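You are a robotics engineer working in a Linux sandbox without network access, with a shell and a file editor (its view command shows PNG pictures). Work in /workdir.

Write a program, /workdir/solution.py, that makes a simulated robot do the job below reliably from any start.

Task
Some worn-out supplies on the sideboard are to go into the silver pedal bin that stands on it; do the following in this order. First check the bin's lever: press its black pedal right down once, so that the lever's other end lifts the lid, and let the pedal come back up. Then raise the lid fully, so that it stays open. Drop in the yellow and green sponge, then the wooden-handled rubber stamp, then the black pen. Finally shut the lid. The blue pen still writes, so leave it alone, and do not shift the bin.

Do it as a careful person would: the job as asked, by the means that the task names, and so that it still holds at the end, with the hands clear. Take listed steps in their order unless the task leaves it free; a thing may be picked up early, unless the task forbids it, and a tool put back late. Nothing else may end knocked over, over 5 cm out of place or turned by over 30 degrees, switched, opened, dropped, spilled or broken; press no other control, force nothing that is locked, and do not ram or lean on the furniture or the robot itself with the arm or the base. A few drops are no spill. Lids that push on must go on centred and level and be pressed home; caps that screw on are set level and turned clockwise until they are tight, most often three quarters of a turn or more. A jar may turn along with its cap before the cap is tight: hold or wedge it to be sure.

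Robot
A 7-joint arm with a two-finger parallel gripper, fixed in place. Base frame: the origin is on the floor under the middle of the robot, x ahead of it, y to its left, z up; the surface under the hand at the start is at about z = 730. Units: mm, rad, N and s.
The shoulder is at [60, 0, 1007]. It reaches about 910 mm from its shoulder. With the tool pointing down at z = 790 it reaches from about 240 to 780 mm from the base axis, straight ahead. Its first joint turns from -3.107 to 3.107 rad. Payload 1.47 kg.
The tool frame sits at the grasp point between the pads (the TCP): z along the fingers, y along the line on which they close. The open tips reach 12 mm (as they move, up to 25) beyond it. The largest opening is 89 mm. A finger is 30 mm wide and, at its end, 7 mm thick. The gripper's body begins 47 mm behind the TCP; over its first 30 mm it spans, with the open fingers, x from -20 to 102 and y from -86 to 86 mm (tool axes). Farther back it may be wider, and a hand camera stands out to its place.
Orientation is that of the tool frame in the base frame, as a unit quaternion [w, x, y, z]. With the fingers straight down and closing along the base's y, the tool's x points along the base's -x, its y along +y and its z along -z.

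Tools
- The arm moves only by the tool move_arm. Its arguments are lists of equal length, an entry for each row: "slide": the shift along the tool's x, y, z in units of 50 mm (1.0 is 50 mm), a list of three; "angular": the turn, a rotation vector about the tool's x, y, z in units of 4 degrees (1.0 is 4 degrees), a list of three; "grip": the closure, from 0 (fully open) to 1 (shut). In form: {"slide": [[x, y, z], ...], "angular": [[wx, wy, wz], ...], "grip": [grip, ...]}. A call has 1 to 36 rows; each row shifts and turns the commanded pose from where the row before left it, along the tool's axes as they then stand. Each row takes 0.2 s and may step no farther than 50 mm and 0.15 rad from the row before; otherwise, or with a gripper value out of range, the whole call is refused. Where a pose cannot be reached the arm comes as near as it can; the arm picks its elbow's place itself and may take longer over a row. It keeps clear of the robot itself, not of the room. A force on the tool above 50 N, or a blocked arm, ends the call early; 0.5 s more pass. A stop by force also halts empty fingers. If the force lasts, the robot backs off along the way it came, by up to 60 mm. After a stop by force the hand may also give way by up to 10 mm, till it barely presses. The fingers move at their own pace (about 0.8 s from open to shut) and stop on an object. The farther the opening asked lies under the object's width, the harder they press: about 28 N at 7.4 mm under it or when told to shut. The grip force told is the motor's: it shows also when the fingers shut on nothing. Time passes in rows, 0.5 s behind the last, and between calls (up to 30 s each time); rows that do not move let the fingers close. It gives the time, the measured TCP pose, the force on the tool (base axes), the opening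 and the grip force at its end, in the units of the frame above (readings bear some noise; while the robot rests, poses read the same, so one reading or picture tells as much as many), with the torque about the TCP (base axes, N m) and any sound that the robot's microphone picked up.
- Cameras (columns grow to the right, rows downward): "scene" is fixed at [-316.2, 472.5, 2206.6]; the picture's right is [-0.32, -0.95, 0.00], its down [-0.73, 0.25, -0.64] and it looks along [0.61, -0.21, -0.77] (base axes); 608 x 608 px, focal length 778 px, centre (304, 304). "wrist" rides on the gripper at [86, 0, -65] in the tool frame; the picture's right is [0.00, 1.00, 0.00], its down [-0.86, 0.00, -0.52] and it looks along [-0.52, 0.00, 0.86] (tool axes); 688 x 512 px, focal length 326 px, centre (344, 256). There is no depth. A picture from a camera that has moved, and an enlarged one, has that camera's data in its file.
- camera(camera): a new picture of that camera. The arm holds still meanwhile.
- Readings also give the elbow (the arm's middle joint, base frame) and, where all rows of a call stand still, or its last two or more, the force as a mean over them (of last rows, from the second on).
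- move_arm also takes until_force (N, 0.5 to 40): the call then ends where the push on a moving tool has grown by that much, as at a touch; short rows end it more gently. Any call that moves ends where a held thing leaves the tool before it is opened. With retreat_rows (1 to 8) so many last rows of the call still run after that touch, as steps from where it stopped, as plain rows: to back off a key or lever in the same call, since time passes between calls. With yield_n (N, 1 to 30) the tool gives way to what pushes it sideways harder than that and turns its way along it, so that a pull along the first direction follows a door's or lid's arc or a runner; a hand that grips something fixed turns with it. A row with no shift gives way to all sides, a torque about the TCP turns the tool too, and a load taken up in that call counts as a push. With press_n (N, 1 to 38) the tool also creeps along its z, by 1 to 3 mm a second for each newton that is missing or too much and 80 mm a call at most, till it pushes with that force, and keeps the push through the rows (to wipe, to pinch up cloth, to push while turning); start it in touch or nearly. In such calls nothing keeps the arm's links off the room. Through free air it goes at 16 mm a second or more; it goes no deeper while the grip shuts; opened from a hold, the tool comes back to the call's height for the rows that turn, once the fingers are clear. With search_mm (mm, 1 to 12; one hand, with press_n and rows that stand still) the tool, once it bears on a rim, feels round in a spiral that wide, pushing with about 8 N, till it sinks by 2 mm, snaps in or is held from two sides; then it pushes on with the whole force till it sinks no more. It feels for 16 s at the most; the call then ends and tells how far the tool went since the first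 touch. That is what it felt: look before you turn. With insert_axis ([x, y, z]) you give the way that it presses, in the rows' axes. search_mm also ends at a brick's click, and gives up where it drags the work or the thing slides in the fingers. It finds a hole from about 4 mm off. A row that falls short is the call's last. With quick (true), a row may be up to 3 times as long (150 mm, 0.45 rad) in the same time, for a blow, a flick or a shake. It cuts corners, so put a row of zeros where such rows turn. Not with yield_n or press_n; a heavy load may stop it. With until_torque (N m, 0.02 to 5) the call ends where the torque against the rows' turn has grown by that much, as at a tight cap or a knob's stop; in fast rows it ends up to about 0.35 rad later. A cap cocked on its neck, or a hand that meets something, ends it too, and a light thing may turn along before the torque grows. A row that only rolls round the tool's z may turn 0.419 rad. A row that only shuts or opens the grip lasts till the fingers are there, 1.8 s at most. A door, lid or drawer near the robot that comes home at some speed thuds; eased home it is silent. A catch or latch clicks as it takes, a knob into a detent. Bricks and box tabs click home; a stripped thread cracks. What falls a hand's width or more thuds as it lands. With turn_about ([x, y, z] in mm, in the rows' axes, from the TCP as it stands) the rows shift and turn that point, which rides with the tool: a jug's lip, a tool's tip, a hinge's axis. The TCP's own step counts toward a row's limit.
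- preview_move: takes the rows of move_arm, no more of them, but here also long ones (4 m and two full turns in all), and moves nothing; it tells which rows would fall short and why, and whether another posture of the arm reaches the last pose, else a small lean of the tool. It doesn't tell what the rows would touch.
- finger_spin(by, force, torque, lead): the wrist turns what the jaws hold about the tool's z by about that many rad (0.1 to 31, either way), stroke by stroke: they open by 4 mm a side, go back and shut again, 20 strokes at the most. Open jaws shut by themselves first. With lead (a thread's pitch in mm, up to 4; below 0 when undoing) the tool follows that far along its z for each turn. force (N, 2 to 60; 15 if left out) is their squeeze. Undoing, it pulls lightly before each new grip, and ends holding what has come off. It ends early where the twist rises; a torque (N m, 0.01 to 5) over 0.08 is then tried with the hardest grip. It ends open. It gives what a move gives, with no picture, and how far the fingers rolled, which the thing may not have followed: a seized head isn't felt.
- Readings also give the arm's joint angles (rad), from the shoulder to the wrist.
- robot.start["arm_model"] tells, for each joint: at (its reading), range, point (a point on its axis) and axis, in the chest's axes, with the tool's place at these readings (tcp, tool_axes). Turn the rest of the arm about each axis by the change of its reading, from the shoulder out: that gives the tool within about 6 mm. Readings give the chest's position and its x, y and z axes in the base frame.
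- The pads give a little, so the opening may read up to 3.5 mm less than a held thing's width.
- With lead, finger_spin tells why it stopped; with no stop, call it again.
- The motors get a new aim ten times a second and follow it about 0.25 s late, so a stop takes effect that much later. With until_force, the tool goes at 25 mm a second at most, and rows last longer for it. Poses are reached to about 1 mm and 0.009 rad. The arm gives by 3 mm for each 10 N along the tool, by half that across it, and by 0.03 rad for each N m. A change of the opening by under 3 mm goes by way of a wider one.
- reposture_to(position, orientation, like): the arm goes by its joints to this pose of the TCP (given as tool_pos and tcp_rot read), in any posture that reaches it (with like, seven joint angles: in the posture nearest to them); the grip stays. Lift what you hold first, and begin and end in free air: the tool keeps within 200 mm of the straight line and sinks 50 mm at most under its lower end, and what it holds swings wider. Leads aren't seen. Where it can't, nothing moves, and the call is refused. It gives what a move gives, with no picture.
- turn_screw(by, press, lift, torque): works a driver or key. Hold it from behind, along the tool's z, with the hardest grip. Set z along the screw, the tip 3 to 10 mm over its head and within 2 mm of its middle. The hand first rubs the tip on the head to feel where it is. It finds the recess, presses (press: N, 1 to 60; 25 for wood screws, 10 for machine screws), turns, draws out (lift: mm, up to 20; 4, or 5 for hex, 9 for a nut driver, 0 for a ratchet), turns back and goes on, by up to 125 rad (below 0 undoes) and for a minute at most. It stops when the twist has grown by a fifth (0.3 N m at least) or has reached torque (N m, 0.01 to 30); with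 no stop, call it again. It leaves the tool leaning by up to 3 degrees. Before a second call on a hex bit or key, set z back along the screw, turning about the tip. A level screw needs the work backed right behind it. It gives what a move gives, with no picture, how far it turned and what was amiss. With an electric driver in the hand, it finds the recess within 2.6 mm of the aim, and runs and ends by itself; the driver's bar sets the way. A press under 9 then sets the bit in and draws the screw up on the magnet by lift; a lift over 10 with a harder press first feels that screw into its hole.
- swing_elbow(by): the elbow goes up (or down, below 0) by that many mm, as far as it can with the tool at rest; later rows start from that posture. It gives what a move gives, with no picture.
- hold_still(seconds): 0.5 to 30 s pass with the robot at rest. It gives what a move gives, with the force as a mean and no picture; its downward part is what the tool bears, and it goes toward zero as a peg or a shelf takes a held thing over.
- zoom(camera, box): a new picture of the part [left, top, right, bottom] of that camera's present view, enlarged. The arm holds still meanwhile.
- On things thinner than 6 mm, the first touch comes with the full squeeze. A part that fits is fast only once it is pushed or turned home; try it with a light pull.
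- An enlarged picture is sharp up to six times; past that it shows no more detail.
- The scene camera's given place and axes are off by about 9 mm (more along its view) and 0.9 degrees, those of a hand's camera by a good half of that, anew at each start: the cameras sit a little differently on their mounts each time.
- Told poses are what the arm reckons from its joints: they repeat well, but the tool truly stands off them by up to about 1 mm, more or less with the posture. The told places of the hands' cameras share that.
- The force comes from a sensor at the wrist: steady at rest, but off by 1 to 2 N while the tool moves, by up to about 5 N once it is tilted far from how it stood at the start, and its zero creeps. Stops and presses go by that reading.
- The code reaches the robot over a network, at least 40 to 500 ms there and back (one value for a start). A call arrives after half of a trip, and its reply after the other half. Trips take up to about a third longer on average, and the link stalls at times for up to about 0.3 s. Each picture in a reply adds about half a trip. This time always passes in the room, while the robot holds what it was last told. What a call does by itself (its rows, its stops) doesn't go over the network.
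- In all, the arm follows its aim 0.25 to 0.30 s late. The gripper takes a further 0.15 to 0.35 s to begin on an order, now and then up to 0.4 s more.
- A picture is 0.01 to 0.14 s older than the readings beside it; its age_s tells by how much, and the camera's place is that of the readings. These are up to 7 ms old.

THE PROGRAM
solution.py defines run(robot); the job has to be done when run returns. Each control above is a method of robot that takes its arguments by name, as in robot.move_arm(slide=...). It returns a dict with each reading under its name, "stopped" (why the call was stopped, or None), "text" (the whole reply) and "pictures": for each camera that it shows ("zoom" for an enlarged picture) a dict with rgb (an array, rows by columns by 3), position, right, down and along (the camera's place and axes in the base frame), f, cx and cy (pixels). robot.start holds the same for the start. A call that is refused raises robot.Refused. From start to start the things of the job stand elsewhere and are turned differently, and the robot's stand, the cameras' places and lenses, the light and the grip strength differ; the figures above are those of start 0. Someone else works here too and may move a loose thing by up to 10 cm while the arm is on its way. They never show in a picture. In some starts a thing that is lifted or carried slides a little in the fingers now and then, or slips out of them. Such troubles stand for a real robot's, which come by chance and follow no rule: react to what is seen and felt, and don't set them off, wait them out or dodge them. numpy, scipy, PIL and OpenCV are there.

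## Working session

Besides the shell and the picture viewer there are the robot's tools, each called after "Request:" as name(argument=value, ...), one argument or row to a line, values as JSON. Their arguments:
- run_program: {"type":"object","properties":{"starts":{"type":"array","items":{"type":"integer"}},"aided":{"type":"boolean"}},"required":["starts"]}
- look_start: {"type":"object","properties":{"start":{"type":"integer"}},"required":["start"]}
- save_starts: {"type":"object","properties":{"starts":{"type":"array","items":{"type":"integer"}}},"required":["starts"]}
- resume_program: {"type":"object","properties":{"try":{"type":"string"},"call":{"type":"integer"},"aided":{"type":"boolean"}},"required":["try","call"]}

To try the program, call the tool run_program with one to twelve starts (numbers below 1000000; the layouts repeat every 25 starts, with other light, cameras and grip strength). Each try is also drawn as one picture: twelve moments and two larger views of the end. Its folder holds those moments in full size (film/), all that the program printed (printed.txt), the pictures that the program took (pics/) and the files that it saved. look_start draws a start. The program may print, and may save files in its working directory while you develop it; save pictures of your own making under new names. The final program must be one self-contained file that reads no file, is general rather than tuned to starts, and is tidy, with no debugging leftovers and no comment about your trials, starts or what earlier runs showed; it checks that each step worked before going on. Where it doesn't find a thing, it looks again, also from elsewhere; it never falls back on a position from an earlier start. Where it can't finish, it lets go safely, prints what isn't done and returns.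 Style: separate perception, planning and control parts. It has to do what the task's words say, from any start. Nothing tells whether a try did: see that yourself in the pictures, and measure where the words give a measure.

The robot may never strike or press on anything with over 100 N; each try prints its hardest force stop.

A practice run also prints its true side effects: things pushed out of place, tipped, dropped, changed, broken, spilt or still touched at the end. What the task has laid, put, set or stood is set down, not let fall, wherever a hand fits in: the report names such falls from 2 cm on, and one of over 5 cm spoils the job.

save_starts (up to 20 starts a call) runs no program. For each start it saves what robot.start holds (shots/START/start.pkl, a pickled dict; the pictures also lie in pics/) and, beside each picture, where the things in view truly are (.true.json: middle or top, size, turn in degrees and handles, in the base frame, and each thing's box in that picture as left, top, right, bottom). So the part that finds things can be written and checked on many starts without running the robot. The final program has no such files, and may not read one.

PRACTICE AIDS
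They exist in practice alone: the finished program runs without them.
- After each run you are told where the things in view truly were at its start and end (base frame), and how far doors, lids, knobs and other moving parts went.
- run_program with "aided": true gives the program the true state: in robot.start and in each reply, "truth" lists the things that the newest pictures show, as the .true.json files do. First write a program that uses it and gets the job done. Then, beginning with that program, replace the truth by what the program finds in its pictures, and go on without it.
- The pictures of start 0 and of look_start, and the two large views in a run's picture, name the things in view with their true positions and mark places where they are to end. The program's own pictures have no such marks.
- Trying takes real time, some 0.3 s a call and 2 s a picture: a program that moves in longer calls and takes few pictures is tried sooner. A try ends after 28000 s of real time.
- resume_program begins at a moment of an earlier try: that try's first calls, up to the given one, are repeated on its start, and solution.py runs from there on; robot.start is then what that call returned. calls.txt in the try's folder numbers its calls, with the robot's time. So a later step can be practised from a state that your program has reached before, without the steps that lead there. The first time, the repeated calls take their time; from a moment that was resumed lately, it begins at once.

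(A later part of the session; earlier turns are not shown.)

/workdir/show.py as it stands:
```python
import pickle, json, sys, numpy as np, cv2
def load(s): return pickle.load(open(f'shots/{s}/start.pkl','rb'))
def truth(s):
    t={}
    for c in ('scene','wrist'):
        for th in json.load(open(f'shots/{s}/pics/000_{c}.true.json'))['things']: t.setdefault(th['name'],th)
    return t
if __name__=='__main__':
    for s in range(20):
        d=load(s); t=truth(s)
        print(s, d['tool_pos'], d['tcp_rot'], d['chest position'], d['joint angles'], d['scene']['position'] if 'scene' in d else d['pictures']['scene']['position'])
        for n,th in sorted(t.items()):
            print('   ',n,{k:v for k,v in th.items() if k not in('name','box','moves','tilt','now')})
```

View /workdir/my/scene_0.png

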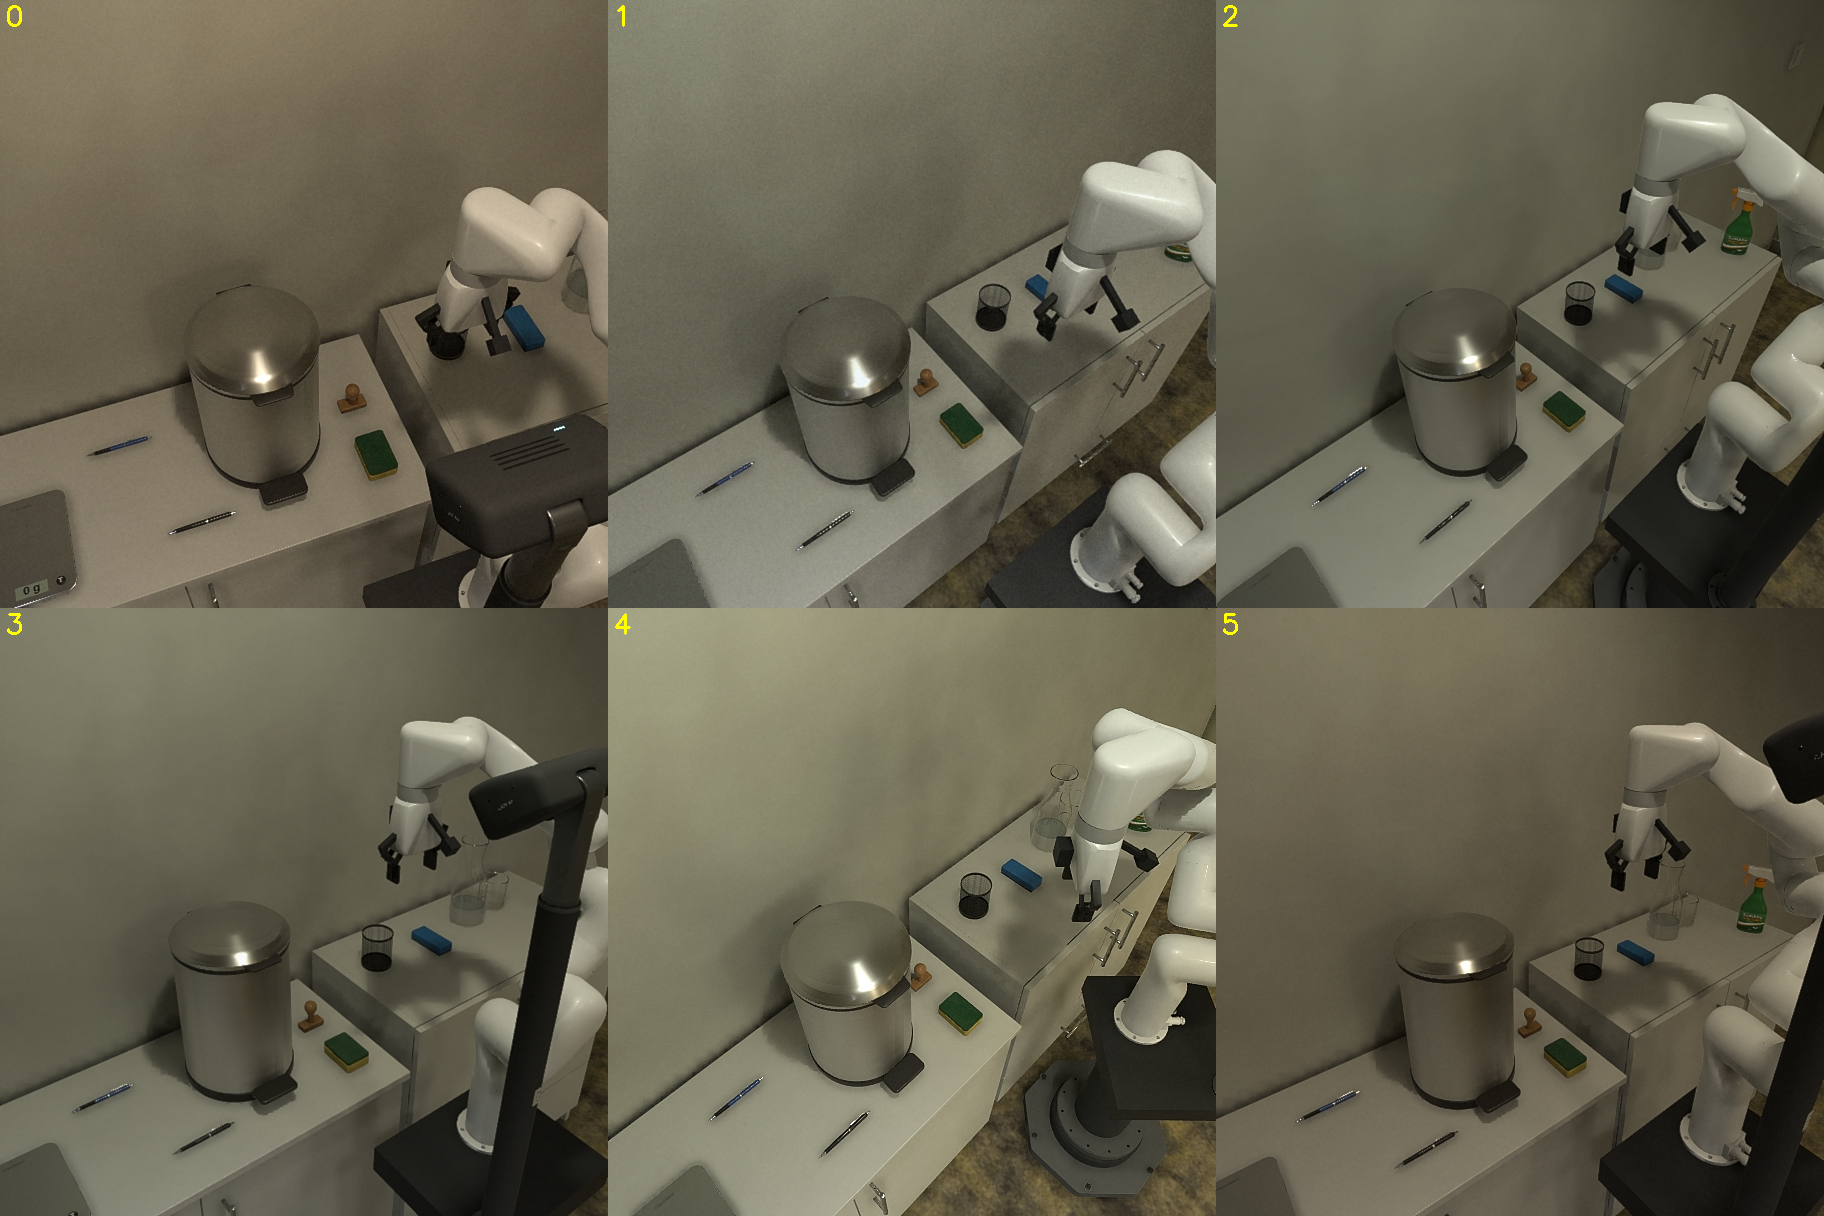

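View /workdir/my/scene_6.png

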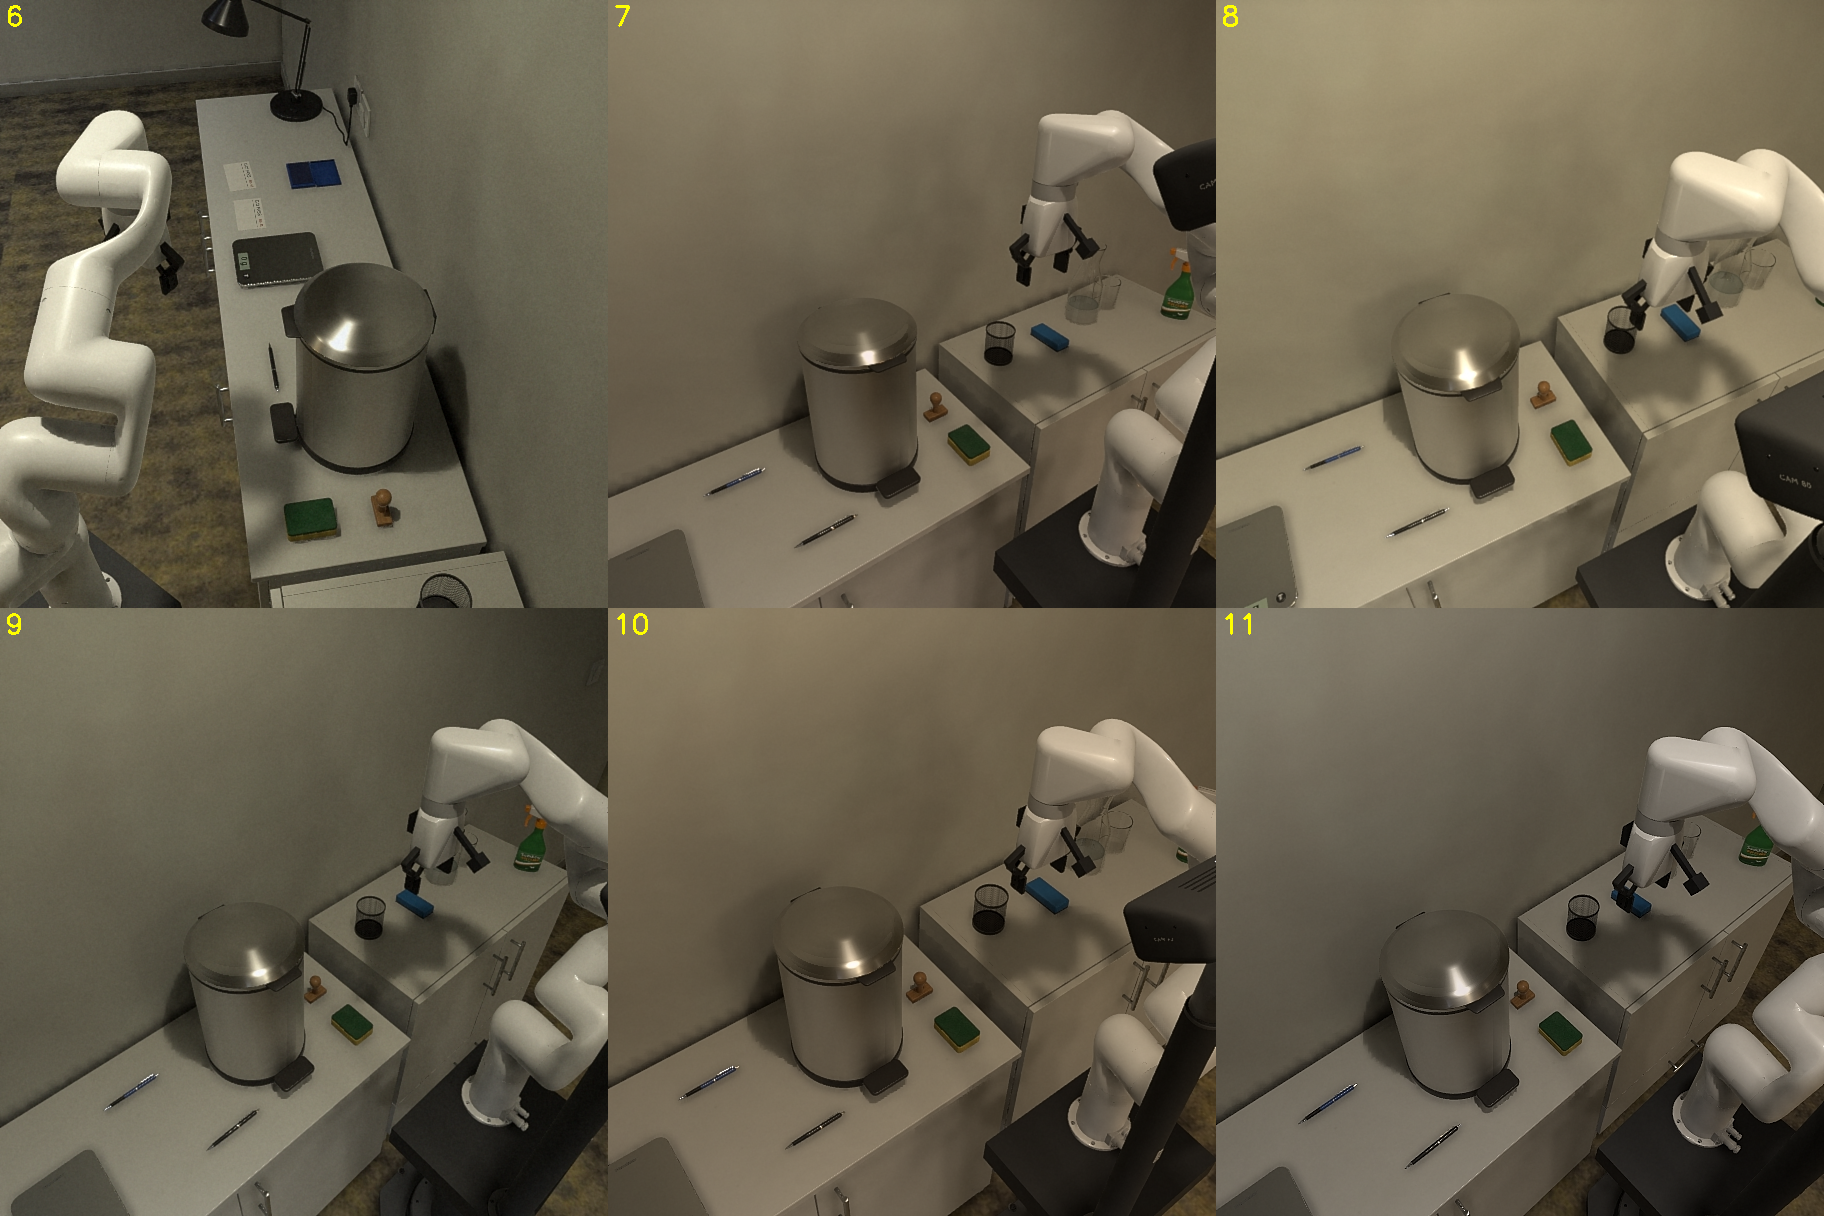

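View /workdir/my/scene_12.png

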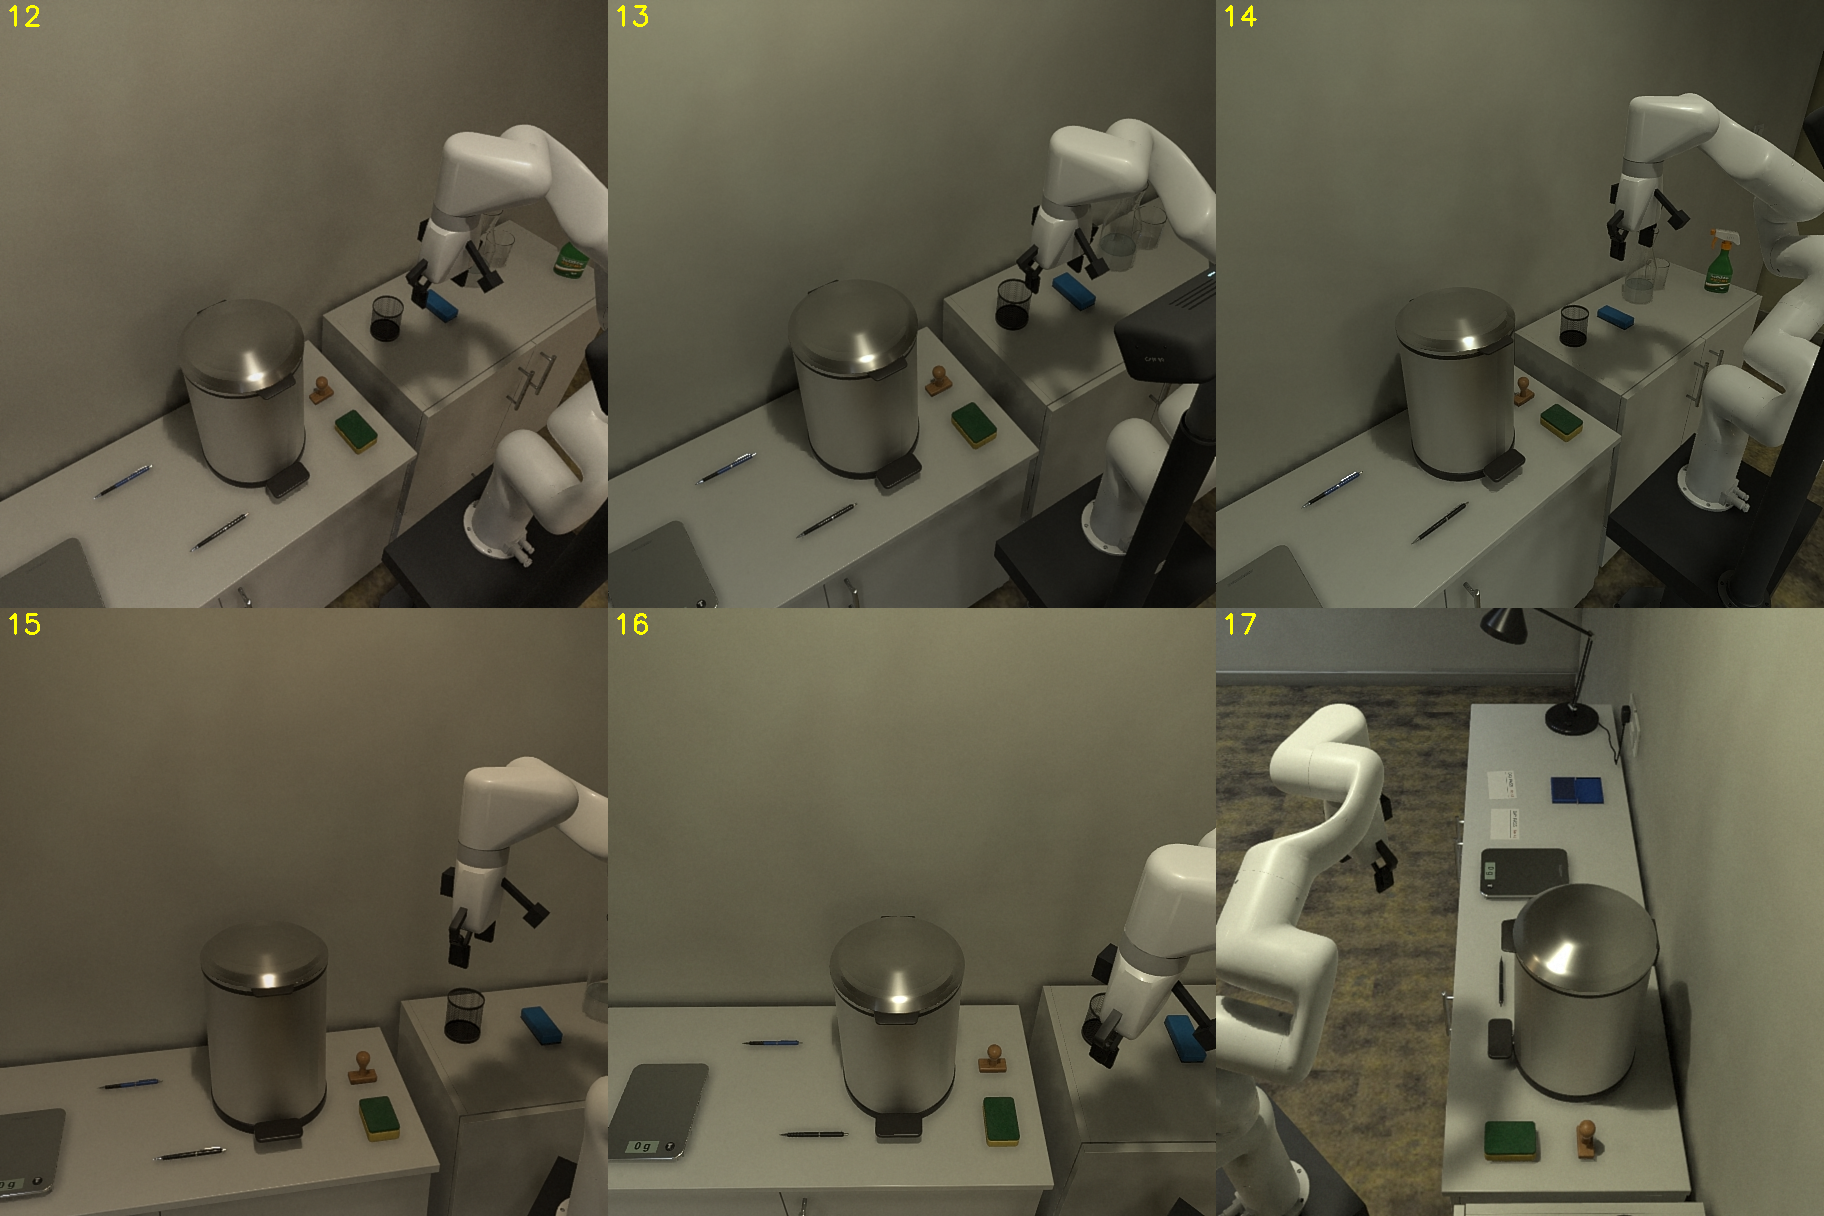

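Request:
save_starts(
  starts=[20,21,22,23,24,25,26,29,31,44,54,56,67,79,81],
)

```text
shots/20: start.pkl, pics/000_scene.true.json, pics/000_wrist.true.json
shots/21: start.pkl, pics/000_scene.true.json, pics/000_wrist.true.json
shots/22: start.pkl, pics/000_scene.true.json, pics/000_wrist.true.json
shots/23: start.pkl, pics/000_scene.true.json, pics/000_wrist.true.json
shots/24: start.pkl, pics/000_scene.true.json, pics/000_wrist.true.json
shots/25: start.pkl, pics/000_scene.true.json, pics/000_wrist.true.json
shots/26: start.pkl, pics/000_scene.true.json, pics/000_wrist.true.json
shots/29: start.pkl, pics/000_scene.true.json, pics/000_wrist.true.json
shots/31: start.pkl, pics/000_scene.true.json, pics/000_wrist.true.json
shots/44: start.pkl, pics/000_scene.true.json, pics/000_wrist.true.json
shots/54: start.pkl, pics/000_scene.true.json, pics/000_wrist.true.json
shots/56: start.pkl, pics/000_scene.true.json, pics/000_wrist.true.json
shots/67: start.pkl, pics/000_scene.true.json, pics/000_wrist.true.json
shots/79: start.pkl, pics/000_scene.true.json, pics/000_wrist.true.json
shots/81: start.pkl, pics/000_scene.true.json, pics/000_wrist.true.json
```

```bash
cd /workdir; python3 -c "
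from show import *
for s in [20, 21, 22, 23, 24, 25, 26, 29, 31, 44, 54, 56, 67, 79, 81]:
    d=load(s); t=truth(s)
    print(s, d['tool_pos'], d['joint angles'], d['pictures']['scene']['position'], d['pictures']['scene']['f'], d['pictures']['wrist']['f'],d['pictures']['wrist']['position'], {n:(th['centre'],th.get('yaw')) for n,th in sorted(t.items())})
ims=[]
for s in [0,1,4,6,19,17]:
    im=load(s)['pictures']['wrist']['rgb'][:,:,::-1].copy(); cv2.putText(im,str(s),(5,25),0,0.9,(0,255,255),2); ims.append(im)
cv2.imwrite('my/wrist.png',np.vstack([np.hstack(ims[:3]),np.hstack(ims[3:])]))
ims=[]
for s in [18,19,20,21,22,23,24,26,29,31,44,54]:
    im=load(s)['pictures']['scene']['rgb'][:,:,::-1].copy(); cv2.putText(im,str(s),(5,25),0,0.9,(0,255,255),2); ims.append(cv2.resize(im,(480,480),interpolation=cv2.INTER_AREA))
cv2.imwrite('my/scene_18.png',np.vstack([np.hstack(ims[i:i+4]) for i in (0,4,8)]))
"
```

```text
20 [327.0, 4.1, 1229.2] [1.351, -0.808, -0.56, 1.71, -0.463, 2.11, -2.447] [-255.4  491.2 1784.3] 538.3 326.0 [ 240.6    3.4 1294.4] {'pedal': ([390.0, 300.0, 769.0], None), 'pedal bin': ([540.0, 300.0, 902.0], -90.0), 'pedal bin lid': ([539.0, 300.0, 1093.0], None), 'pen': ([391.0, 475.0, 735.0], 90.0), 'rubber stamp': ([550.0, 90.0, 769.0], 90.0), 'sponge': ([410.0, 90.0, 746.0], None)}
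21 [326.9, 4.3, 1229.7] [1.351, -0.81, -0.559, 1.71, -0.464, 2.108, -2.447] [  52.7  706.1 1915.5] 542.6 326.0 [ 241.     3.6 1294.8] {'pedal': ([390.0, 300.0, 769.0], None), 'pedal bin': ([540.0, 300.0, 902.0], -90.0), 'pedal bin lid': ([539.0, 300.0, 1093.0], None), 'pen': ([391.0, 475.0, 735.0], 90.0), 'rubber stamp': ([550.0, 90.0, 769.0], 90.0), 'sponge': ([410.0, 90.0, 746.0], None)}
22 [326.9, 3.9, 1229.5] [1.351, -0.81, -0.559, 1.71, -0.464, 2.11, -2.447] [ -13.8  642.8 1914. ] 544.0 326.0 [ 241.3    4.9 1294.9] {'pedal': ([390.0, 300.0, 769.0], None), 'pedal bin': ([540.0, 300.0, 902.0], -90.0), 'pedal bin lid': ([539.0, 300.0, 1093.0], None), 'pen': ([391.0, 475.0, 735.0], 90.0), 'rubber stamp': ([550.0, 90.0, 769.0], 90.0), 'sponge': ([410.0, 90.0, 746.0], None)}
23 [430.6, -50.9, 1229.3] [1.676, -0.771, -0.885, 1.422, -0.698, 2.143, -2.613] [ -30.   746.6 1729.8] 497.6 326.0 [ 343.3  -50.6 1294.6] {'pedal': ([490.0, 250.0, 769.0], None), 'pedal bin': ([640.0, 250.0, 902.0], -90.0), 'pedal bin lid': ([639.0, 250.0, 1093.0], None), 'pen': ([491.0, 425.0, 735.0], 90.0), 'rubber stamp': ([650.0, 40.0, 769.0], 90.0), 'sponge': ([510.0, 40.0, 746.0], None)}
24 [326.8, 4.1, 1229.4] [1.353, -0.81, -0.559, 1.71, -0.464, 2.11, -2.447] [-155.4  477.6 1881.6] 545.7 326.0 [ 241.4    4.3 1294.3] {'pedal': ([390.0, 300.0, 769.0], None), 'pedal bin': ([540.0, 300.0, 902.0], -90.0), 'pedal bin lid': ([539.0, 300.0, 1093.0], None), 'pen': ([391.0, 475.0, 735.0], 90.0), 'rubber stamp': ([550.0, 90.0, 769.0], 90.0), 'sponge': ([410.0, 90.0, 746.0], None)}
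25 [326.9, 3.1, 1229.3] [1.351, -0.813, -0.557, 1.71, -0.466, 2.11, -2.447] [  33.2  723.4 1895.3] 533.3 326.0 [ 239.8    3.8 1294.7] {'pedal': ([390.0, 300.0, 769.0], None), 'pedal bin': ([540.0, 300.0, 902.0], -90.0), 'pedal bin lid': ([539.0, 300.0, 1093.0], None), 'pen': ([391.0, 475.0, 735.0], 90.0), 'rubber stamp': ([550.0, 90.0, 769.0], 90.0), 'sponge': ([410.0, 90.0, 746.0], None)}
26 [325.4, -27.8, 1229.3] [1.477, -0.922, -0.569, 1.686, -0.565, 2.211, -2.396] [-682.9 1134.4 2013.3] 835.2 326.0 [ 239.6  -27.2 1294.2] {'pedal': ([440.0, 250.0, 769.0], None), 'pedal bin': ([590.0, 250.0, 902.0], -90.0), 'pedal bin lid': ([589.0, 250.0, 1093.0], None), 'pen': ([441.0, 425.0, 735.0], 90.0), 'rubber stamp': ([600.0, 40.0, 769.0], 90.0), 'sponge': ([460.0, 40.0, 746.0], None)}
29 [325.3, 27.1, 1229.1] [1.365, -0.78, -0.546, 1.717, -0.433, 2.084, -2.409] [ 441.1  729.  1825.8] 520.9 326.0 [ 239.8   27.8 1293.5] {'pedal': ([629.0, 148.0, 769.0], None), 'pedal bin': ([735.0, 42.0, 902.0], -135.0), 'pedal bin lid': ([735.0, 43.0, 1093.0], None), 'pen': ([754.0, 271.0, 735.0], 45.0), 'rubber stamp': ([594.0, -113.0, 769.0], 45.0), 'sponge': ([495.0, -14.0, 746.0], None)}
31 [420.9, 96.1, 1229.4] [1.443, -0.375, -0.834, 1.477, -0.291, 1.909, -2.597] [ 526.7  515.2 1869.2] 527.3 326.0 [ 334.7   95.  1294.7] {'pedal': ([559.0, -64.0, 769.0], None), 'pedal bin': ([665.0, -170.0, 902.0], -135.0), 'pedal bin lid': ([664.0, -169.0, 1093.0], None), 'pen': ([683.0, 59.0, 735.0], 45.0), 'rubber stamp': ([523.0, -325.0, 769.0], 45.0), 'sponge': ([424.0, -226.0, 746.0], None)}
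44 [325.6, -28.0, 1229.1] [1.475, -0.923, -0.569, 1.688, -0.565, 2.211, -2.396] [-192.5  882.  2060.9] 714.5 326.0 [ 239.   -29.  1294.4] {'pedal': ([440.0, 250.0, 769.0], None), 'pedal bin': ([590.0, 250.0, 902.0], -90.0), 'pedal bin lid': ([589.0, 250.0, 1093.0], None), 'pen': ([441.0, 425.0, 735.0], 90.0), 'rubber stamp': ([600.0, 40.0, 769.0], 90.0), 'sponge': ([460.0, 40.0, 746.0], None)}
54 [324.9, 26.8, 1229.7] [1.365, -0.785, -0.545, 1.719, -0.435, 2.084, -2.41] [  74.2  673.9 1630.8] 536.4 326.0 [ 239.3   25.4 1294.7] {'pedal': ([629.0, 148.0, 769.0], None), 'pedal bin': ([735.0, 42.0, 902.0], -135.0), 'pedal bin lid': ([735.0, 43.0, 1093.0], None), 'pen': ([754.0, 271.0, 735.0], 45.0), 'rubber stamp': ([594.0, -113.0, 769.0], 45.0), 'sponge': ([495.0, -14.0, 746.0], None)}
56 [421.3, 96.0, 1230.0] [1.443, -0.375, -0.834, 1.475, -0.291, 1.908, -2.597] [   2.2 -719.1 2107.2] 797.5 326.0 [ 336.5   95.2 1291.2] {'pedal': ([559.0, -64.0, 769.0], None), 'pedal bin': ([665.0, -170.0, 902.0], -135.0), 'pedal bin lid': ([664.0, -169.0, 1093.0], None), 'pen': ([683.0, 59.0, 735.0], 45.0), 'rubber stamp': ([523.0, -325.0, 769.0], 45.0), 'sponge': ([424.0, -226.0, 746.0], None)}
67 [421.0, 96.5, 1229.6] [1.443, -0.374, -0.834, 1.477, -0.291, 1.909, -2.597] [ 163.3 -601.3 1808.4] 535.7 326.0 [ 335.5   96.9 1294.7] {'pedal': ([559.0, -64.0, 769.0], None), 'pedal bin': ([665.0, -170.0, 902.0], -135.0), 'pedal bin lid': ([664.0, -169.0, 1093.0], None), 'pen': ([683.0, 59.0, 735.0], 45.0), 'rubber stamp': ([523.0, -325.0, 769.0], 45.0), 'sponge': ([424.0, -226.0, 746.0], None)}
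79 [325.5, 26.8, 1229.2] [1.365, -0.782, -0.548, 1.717, -0.433, 2.084, -2.41] [ 321.   822.8 2177.7] 779.3 326.0 [ 239.3   27.4 1294.3] {'pedal': ([629.0, 148.0, 769.0], None), 'pedal bin': ([735.0, 42.0, 902.0], -135.0), 'pedal bin lid': ([735.0, 43.0, 1093.0], None), 'pen': ([754.0, 271.0, 735.0], 45.0), 'rubber stamp': ([594.0, -113.0, 769.0], 45.0), 'sponge': ([495.0, -14.0, 746.0], None)}
81 [421.1, 96.3, 1229.6] [1.442, -0.374, -0.834, 1.477, -0.291, 1.909, -2.597] [  37.6 -462.  1811.8] 512.0 326.0 [ 335.2   97.2 1294.6] {'pedal': ([559.0, -64.0, 769.0], None), 'pedal bin': ([665.0, -170.0, 902.0], -135.0), 'pedal bin lid': ([664.0, -169.0, 1093.0], None), 'pen': ([683.0, 59.0, 735.0], 45.0), 'rubber stamp': ([523.0, -325.0, 769.0], 45.0), 'sponge': ([424.0, -226.0, 746.0], None)}
```

View /workdir/my/wrist.png

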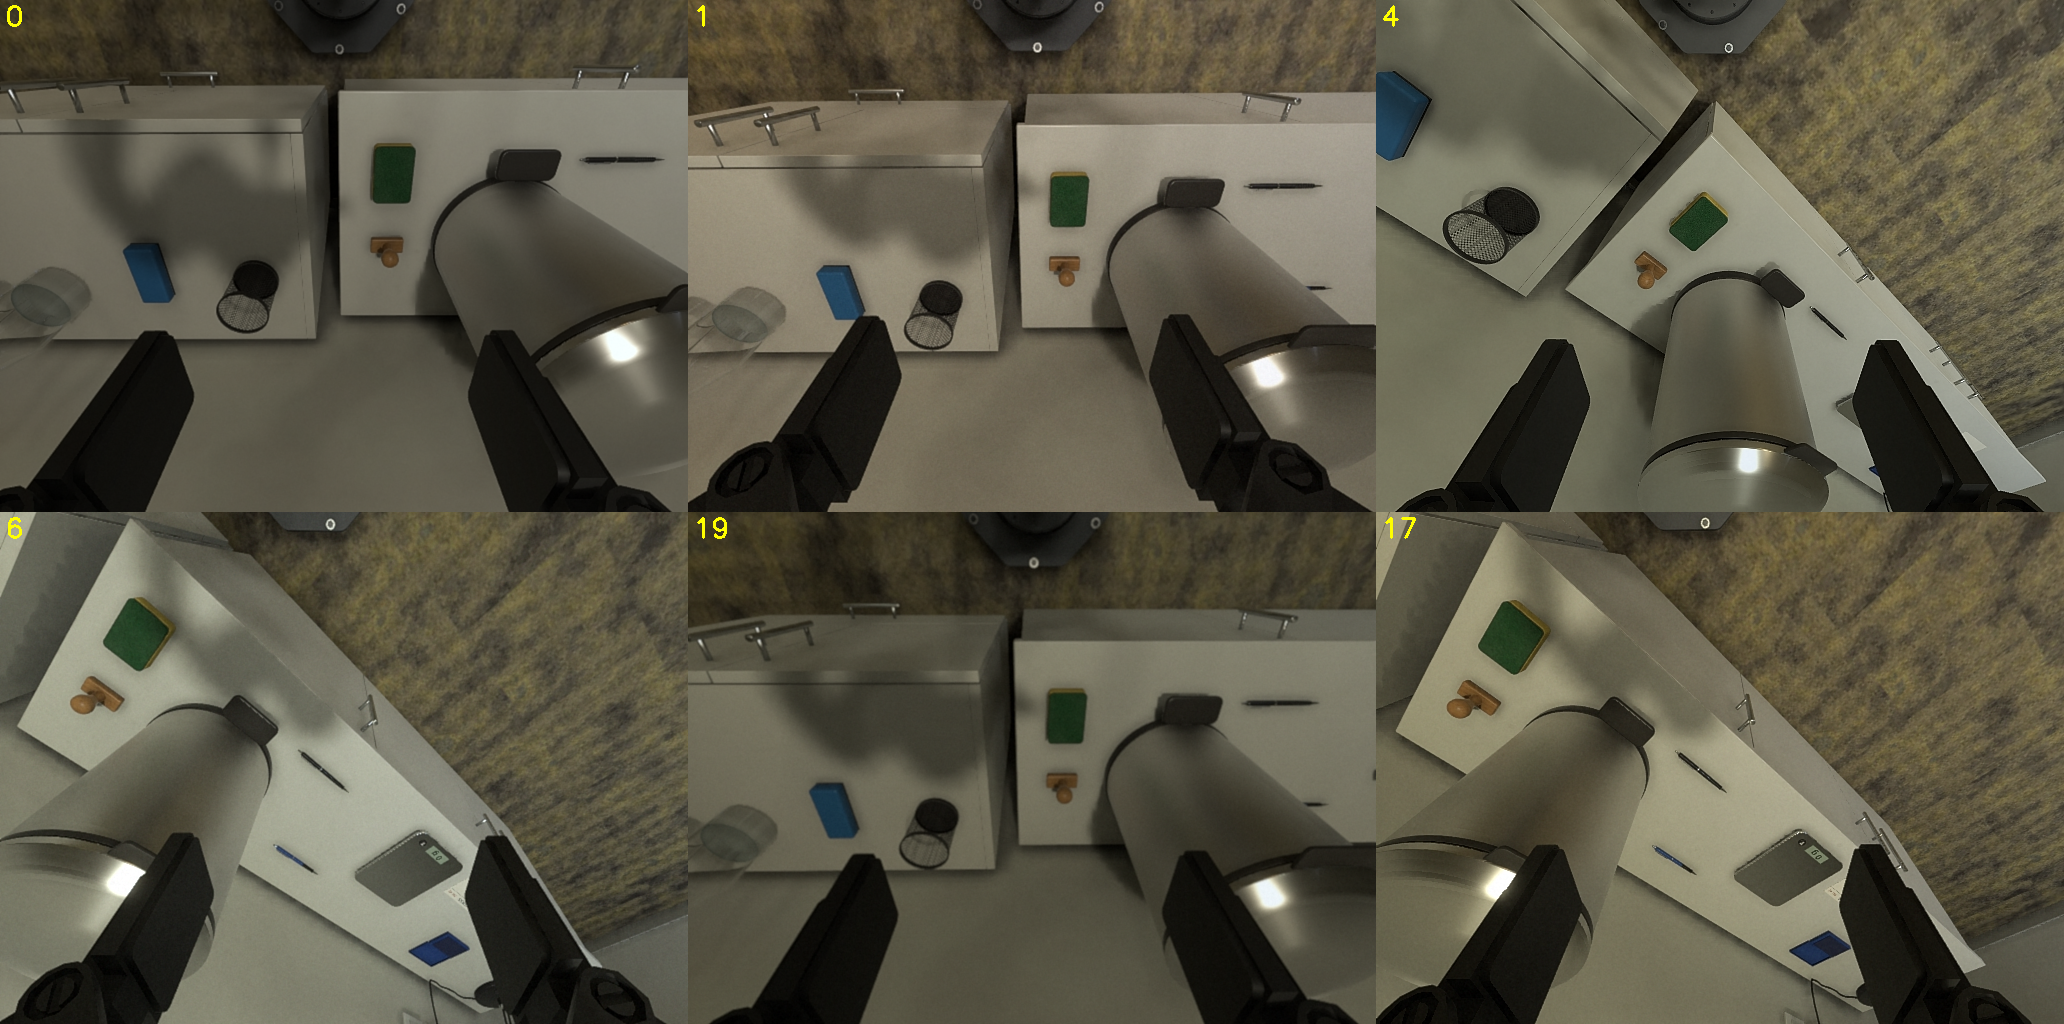

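View /workdir/my/scene_18.png

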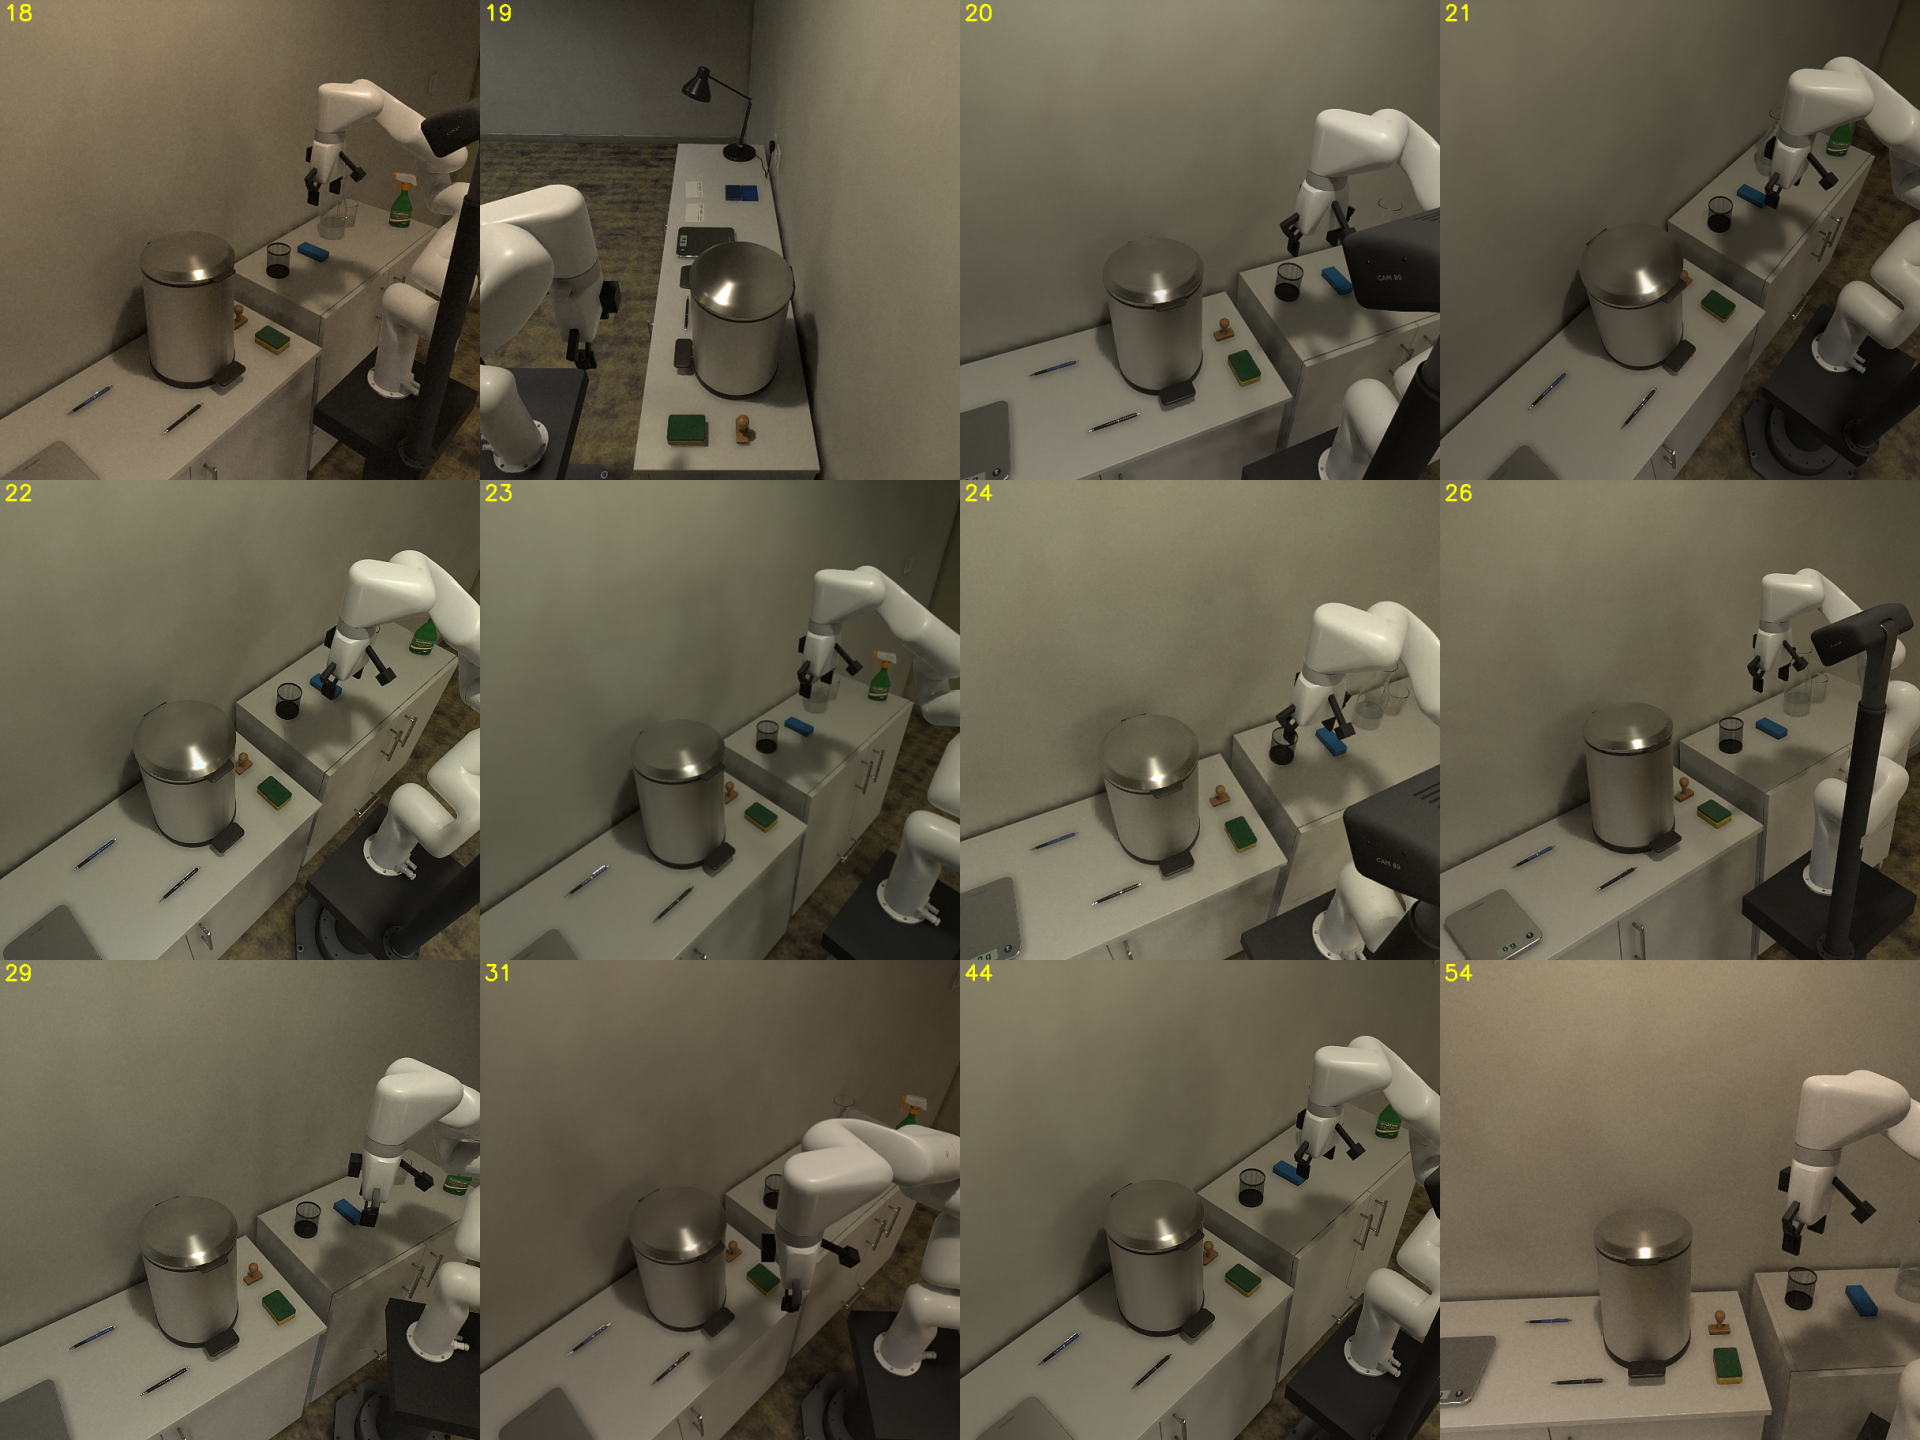

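```bash
cd /workdir; cat > lib0.py <<'E'
import numpy as np, pickle
from scipy.spatial.transform import Rotation as Rot, Slerp
def q2R(q): return Rot.from_quat([q[1],q[2],q[3],q[0]]).as_matrix()
def R2q(R):
    x,y,z,w=Rot.from_matrix(R).as_quat(); return [float(w),float(x),float(y),float(z)]
def unit(v):
    v=np.asarray(v,float); return v/np.linalg.norm(v)
def frame(z,x):
    z=unit(z); x=np.asarray(x,float); x=unit(x-z*(x@z)); return np.column_stack([x,np.cross(z,x),z])
class Arm:
    def __init__(s,robot):
        s.r=robot; s.last=robot.start; s.grip=0.0; s.n=0
    @property
    def p(s): return np.array(s.last['tool_pos'],float)
    @property
    def R(s): return q2R(s.last['tcp_rot'])
    def log(s,tag):
        l=s.last
        print(tag,'t',l['time_s'],'p',l['tool_pos'],'q',l['tcp_rot'],'F',l['contact_force'],'T',l['wrist_torque'],'w',l['width'],l['grasp_force'],'J',l['joint angles'],'stop',l['stopped'])
    def path(s,poses,step=40,ang=0.12,grip=None,**kw):
        if grip is not None: s.grip=grip
        p,R=s.p,s.R; sl=[];an=[]
        for P,Q in poses:
            P=np.asarray(P,float)
            rv=Rot.from_matrix(R.T@Q).as_rotvec()
            n=max(1,int(np.ceil(max(np.linalg.norm(P-p)/step,np.linalg.norm(rv)/ang))))
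            d=(P-p)/n
            for i in range(n):
                sl.append((R.T@d/50).tolist()); an.append((np.degrees(rv/n)/4).tolist()); R=R@Rot.from_rotvec(rv/n).as_matrix()
            p=P
        for i in range(0,len(sl),36):
            s.last=s.r.move_arm(slide=sl[i:i+36],angular=an[i:i+36],grip=[s.grip]*len(sl[i:i+36]),**kw)
            if s.last['stopped']: break
        e=s.p-p; er=Rot.from_matrix(s.R@R.T).as_rotvec()
        s.log('move err %s %s'%(np.round(e,1),np.round(np.degrees(er),2)))
        return s.last
    def go(s,p,R,**kw): return s.path([(p,R)],**kw)
    def setgrip(s,g):
        s.grip=g; s.last=s.r.move_arm(slide=[[0,0,0]],angular=[[0,0,0]],grip=[g]); s.log('grip')
def truth(rep): return {t['name']:t for t in (rep['truth']['things'] if isinstance(rep['truth'],dict) else rep['truth'])}
E
cat > ex1.py <<'E'
def run(robot):
    print(robot.start.keys()); print(robot.start['truth'])
    a=Arm(robot)
    r=robot.zoom(camera='scene',box=[400,180,608,388]); print(r.keys(), r['text'])
    # look at the tab from the front
    R=frame([0.7,0,-0.7],[-1,0,0])
    R=frame([0.5,0,-0.86],[-1,0,0])
    a.go([330,300,1200],R); print(a.last['text']); print(a.last.keys(), a.last['pictures'].keys())
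    robot.camera(camera='wrist')
    R=frame([0.7,0,-0.7],[0,0,1])
    a.go([330,300,1200],frame([0.5,0,-0.86],[-1,0,0]))
    a.go([320,300,1050],frame([0.7,0,-0.7],[-1,0,0]))
    robot.camera(camera='wrist')
    a.go([330,300,900],frame([0.35,0,-0.93],[-1,0,0]))
    robot.camera(camera='wrist')
    robot.camera(camera='scene')
    a.setgrip(1.0)
    robot.camera(camera='wrist')
    a.setgrip(0.5)
    a.setgrip(0.0)
E
cat lib0.py ex1.py > solution.py
```

```text
(no output)
```

Request:
run_program(
  starts=[0],
  aided=true,
)

```text
start 0: the program ran to its end; ended at 15 s after 13 calls; force stops 0; side effects: none; picture: runs/003_start0/film.png
truly, at the start (base frame, mm): pedal middle [390.0, 300.0, 769.0], turned to -0.0 degrees (shut 0.0, open 6.0); pedal bin lid middle [539.0, 300.0, 1093.0], turned to -0.0 degrees (shut 0.0, open 94.0); sponge middle [410.0, 90.0, 746.0]; pedal bin middle [540.0, 300.0, 902.0], turned -90.0 degrees; rubber stamp middle [550.0, 90.0, 769.0], turned 90.0 degrees; pen middle [391.0, 475.0, 735.0], turned 90.0 degrees
truly, at the end (base frame, mm): pedal middle [390.0, 300.0, 769.0], turned to -0.0 degrees (shut 0.0, open 6.0); pedal bin lid middle [539.0, 300.0, 1093.0], turned to -0.0 degrees (shut 0.0, open 94.0); sponge middle [410.0, 90.0, 746.0]; pedal bin middle [540.0, 300.0, 902.0], turned -90.0 degrees; rubber stamp middle [550.0, 90.0, 769.0], turned 90.0 degrees; pen middle [391.0, 475.0, 735.0], turned 90.0 degrees; pen middle [620.0, 600.0, 735.0], turned 90.0 degrees
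truly, parts that move: pedal turns from 0 (shut) to 6 (open) degrees: -0 at the start, -0 to -0 on the way, -0 at the end; pedal bin lid turns from 0 (shut) to 94 (open) degrees: -0 at the start, -0 to -0 on the way, -0 at the end
w': 90.0, 'tilt': 0, 'foot_top_z': [730.0, 808.0], 'handles': [[550.0, 90.0, 791.0]]}, {'name': 'pen', 'centre': [391.0, 475.0, 735.0], 'size': [142.0, 12.0, 10.0], 'yaw': 90.0, 'tilt': 0, 'foot_top_z': [730.0, 740.0]}]
dict_keys(['stopped', 'text', '2.92 times; it has an f, cx and cy of its own', 'truth', 'pictures']) 2.92 times; it has an f, cx and cy of its own
move err [0.1 0.5 0. ] [ 0.14 -0.1  -0.08] t 3.1 p [330.1, 300.5, 1200.0] q [0.261, 0.001, 0.965, 0.001] F [-0.2, 0.1, 0.5] T [-0.03, 0.01, 0.0] w 88.7 0.0 J [1.431, -0.45, -0.227, 1.922, -0.593, 1.471, -1.92] stop None
time_s: 3.1
tool_pos: [330.1, 300.5, 1200.0]
tcp_rot: [0.261, 0.001, 0.965, 0.001]
contact_force: [-0.2, 0.1, 0.5]
wrist_torque: [-0.03, 0.01, 0.0]
width: 88.7
grasp_force: 0.0
joint angles: [1.431, -0.45, -0.227, 1.922, -0.593, 1.471, -1.92]
elbow: [60.1, -82.1, 1293.0]
joints allow a turn about the tool's z of: [5.411, -1.222]
chest position: [0.2, 0.0, 1007.1]
chest axes: [[1.0, 0.0, 0.0], [0.0, 1.0, 0.0], [0.0, 0.0, 1.0]]
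dict_keys(['stopped', 'text', 'time_s', 'tool_pos', 'tcp_rot', 'contact_force', 'wrist_torque', 'width', 'grasp_force', 'joint angles', 'elbow', "joints allow a turn about the tool's z of", 'chest position', 'chest axes', 'truth', 'pictures']) dict_keys([])
move err [-0.4 -0.9  0. ] [ 0.14 -0.1  -0.08] t 4.5 p [329.6, 299.1, 1200.0] q [0.261, 0.001, 0.965, 0.001] F [0.1, 0.2, 0.2] T [-0.03, 0.03, -0.01] w 88.7 0.0 J [1.431, -0.454, -0.227, 1.925, -0.593, 1.473, -1.922] stop None
move err [-0.1 -0.3  0.3] [-0.26  0.44  0.02] t 6.1 p [319.9, 299.7, 1050.3] q [0.379, -0.001, 0.925, -0.002] F [-0.6, 0.6, 0.8] T [-0.08, 0.02, -0.05] w 88.7 0.1 J [1.372, -0.543, -0.138, 2.487, -0.929, 1.108, -1.497] stop None
move err [ 0.3 -0.4  0.4] [-0.23 -0.36 -0.04] t 8.1 p [330.3, 299.6, 900.4] q [0.182, 0.0, 0.983, -0.002] F [-0.5, 0.7, 0.5] T [-0.08, -0.05, -0.02] w 88.7 0.0 J [1.375, -0.271, -0.424, 2.566, -0.653, 0.712, -1.707] stop None
grip t 10.9 p [330.0, 299.4, 900.4] q [0.182, 0.0, 0.983, -0.001] F [-0.3, 0.3, 0.7] T [-0.05, -0.01, 0.0] w 0.0 20.7 J [1.375, -0.272, -0.422, 2.569, -0.654, 0.71, -1.707] stop None
grip t 12.9 p [330.0, 299.4, 900.4] q [0.182, 0.0, 0.983, -0.001] F [-0.2, 0.1, 0.5] T [-0.03, 0.0, -0.01] w 44.0 0.0 J [1.375, -0.272, -0.424, 2.569, -0.654, 0.71, -1.707] stop None
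grip t 14.7 p [330.0, 299.4, 900.4] q [0.182, 0.0, 0.983, 0.0] F [0.0, 0.0, 0.5] T [-0.01, 0.04, 0.0] w 88.7 0.1 J [1.375, -0.272, -0.422, 2.569, -0.654, 0.71, -1.707] stop None
```

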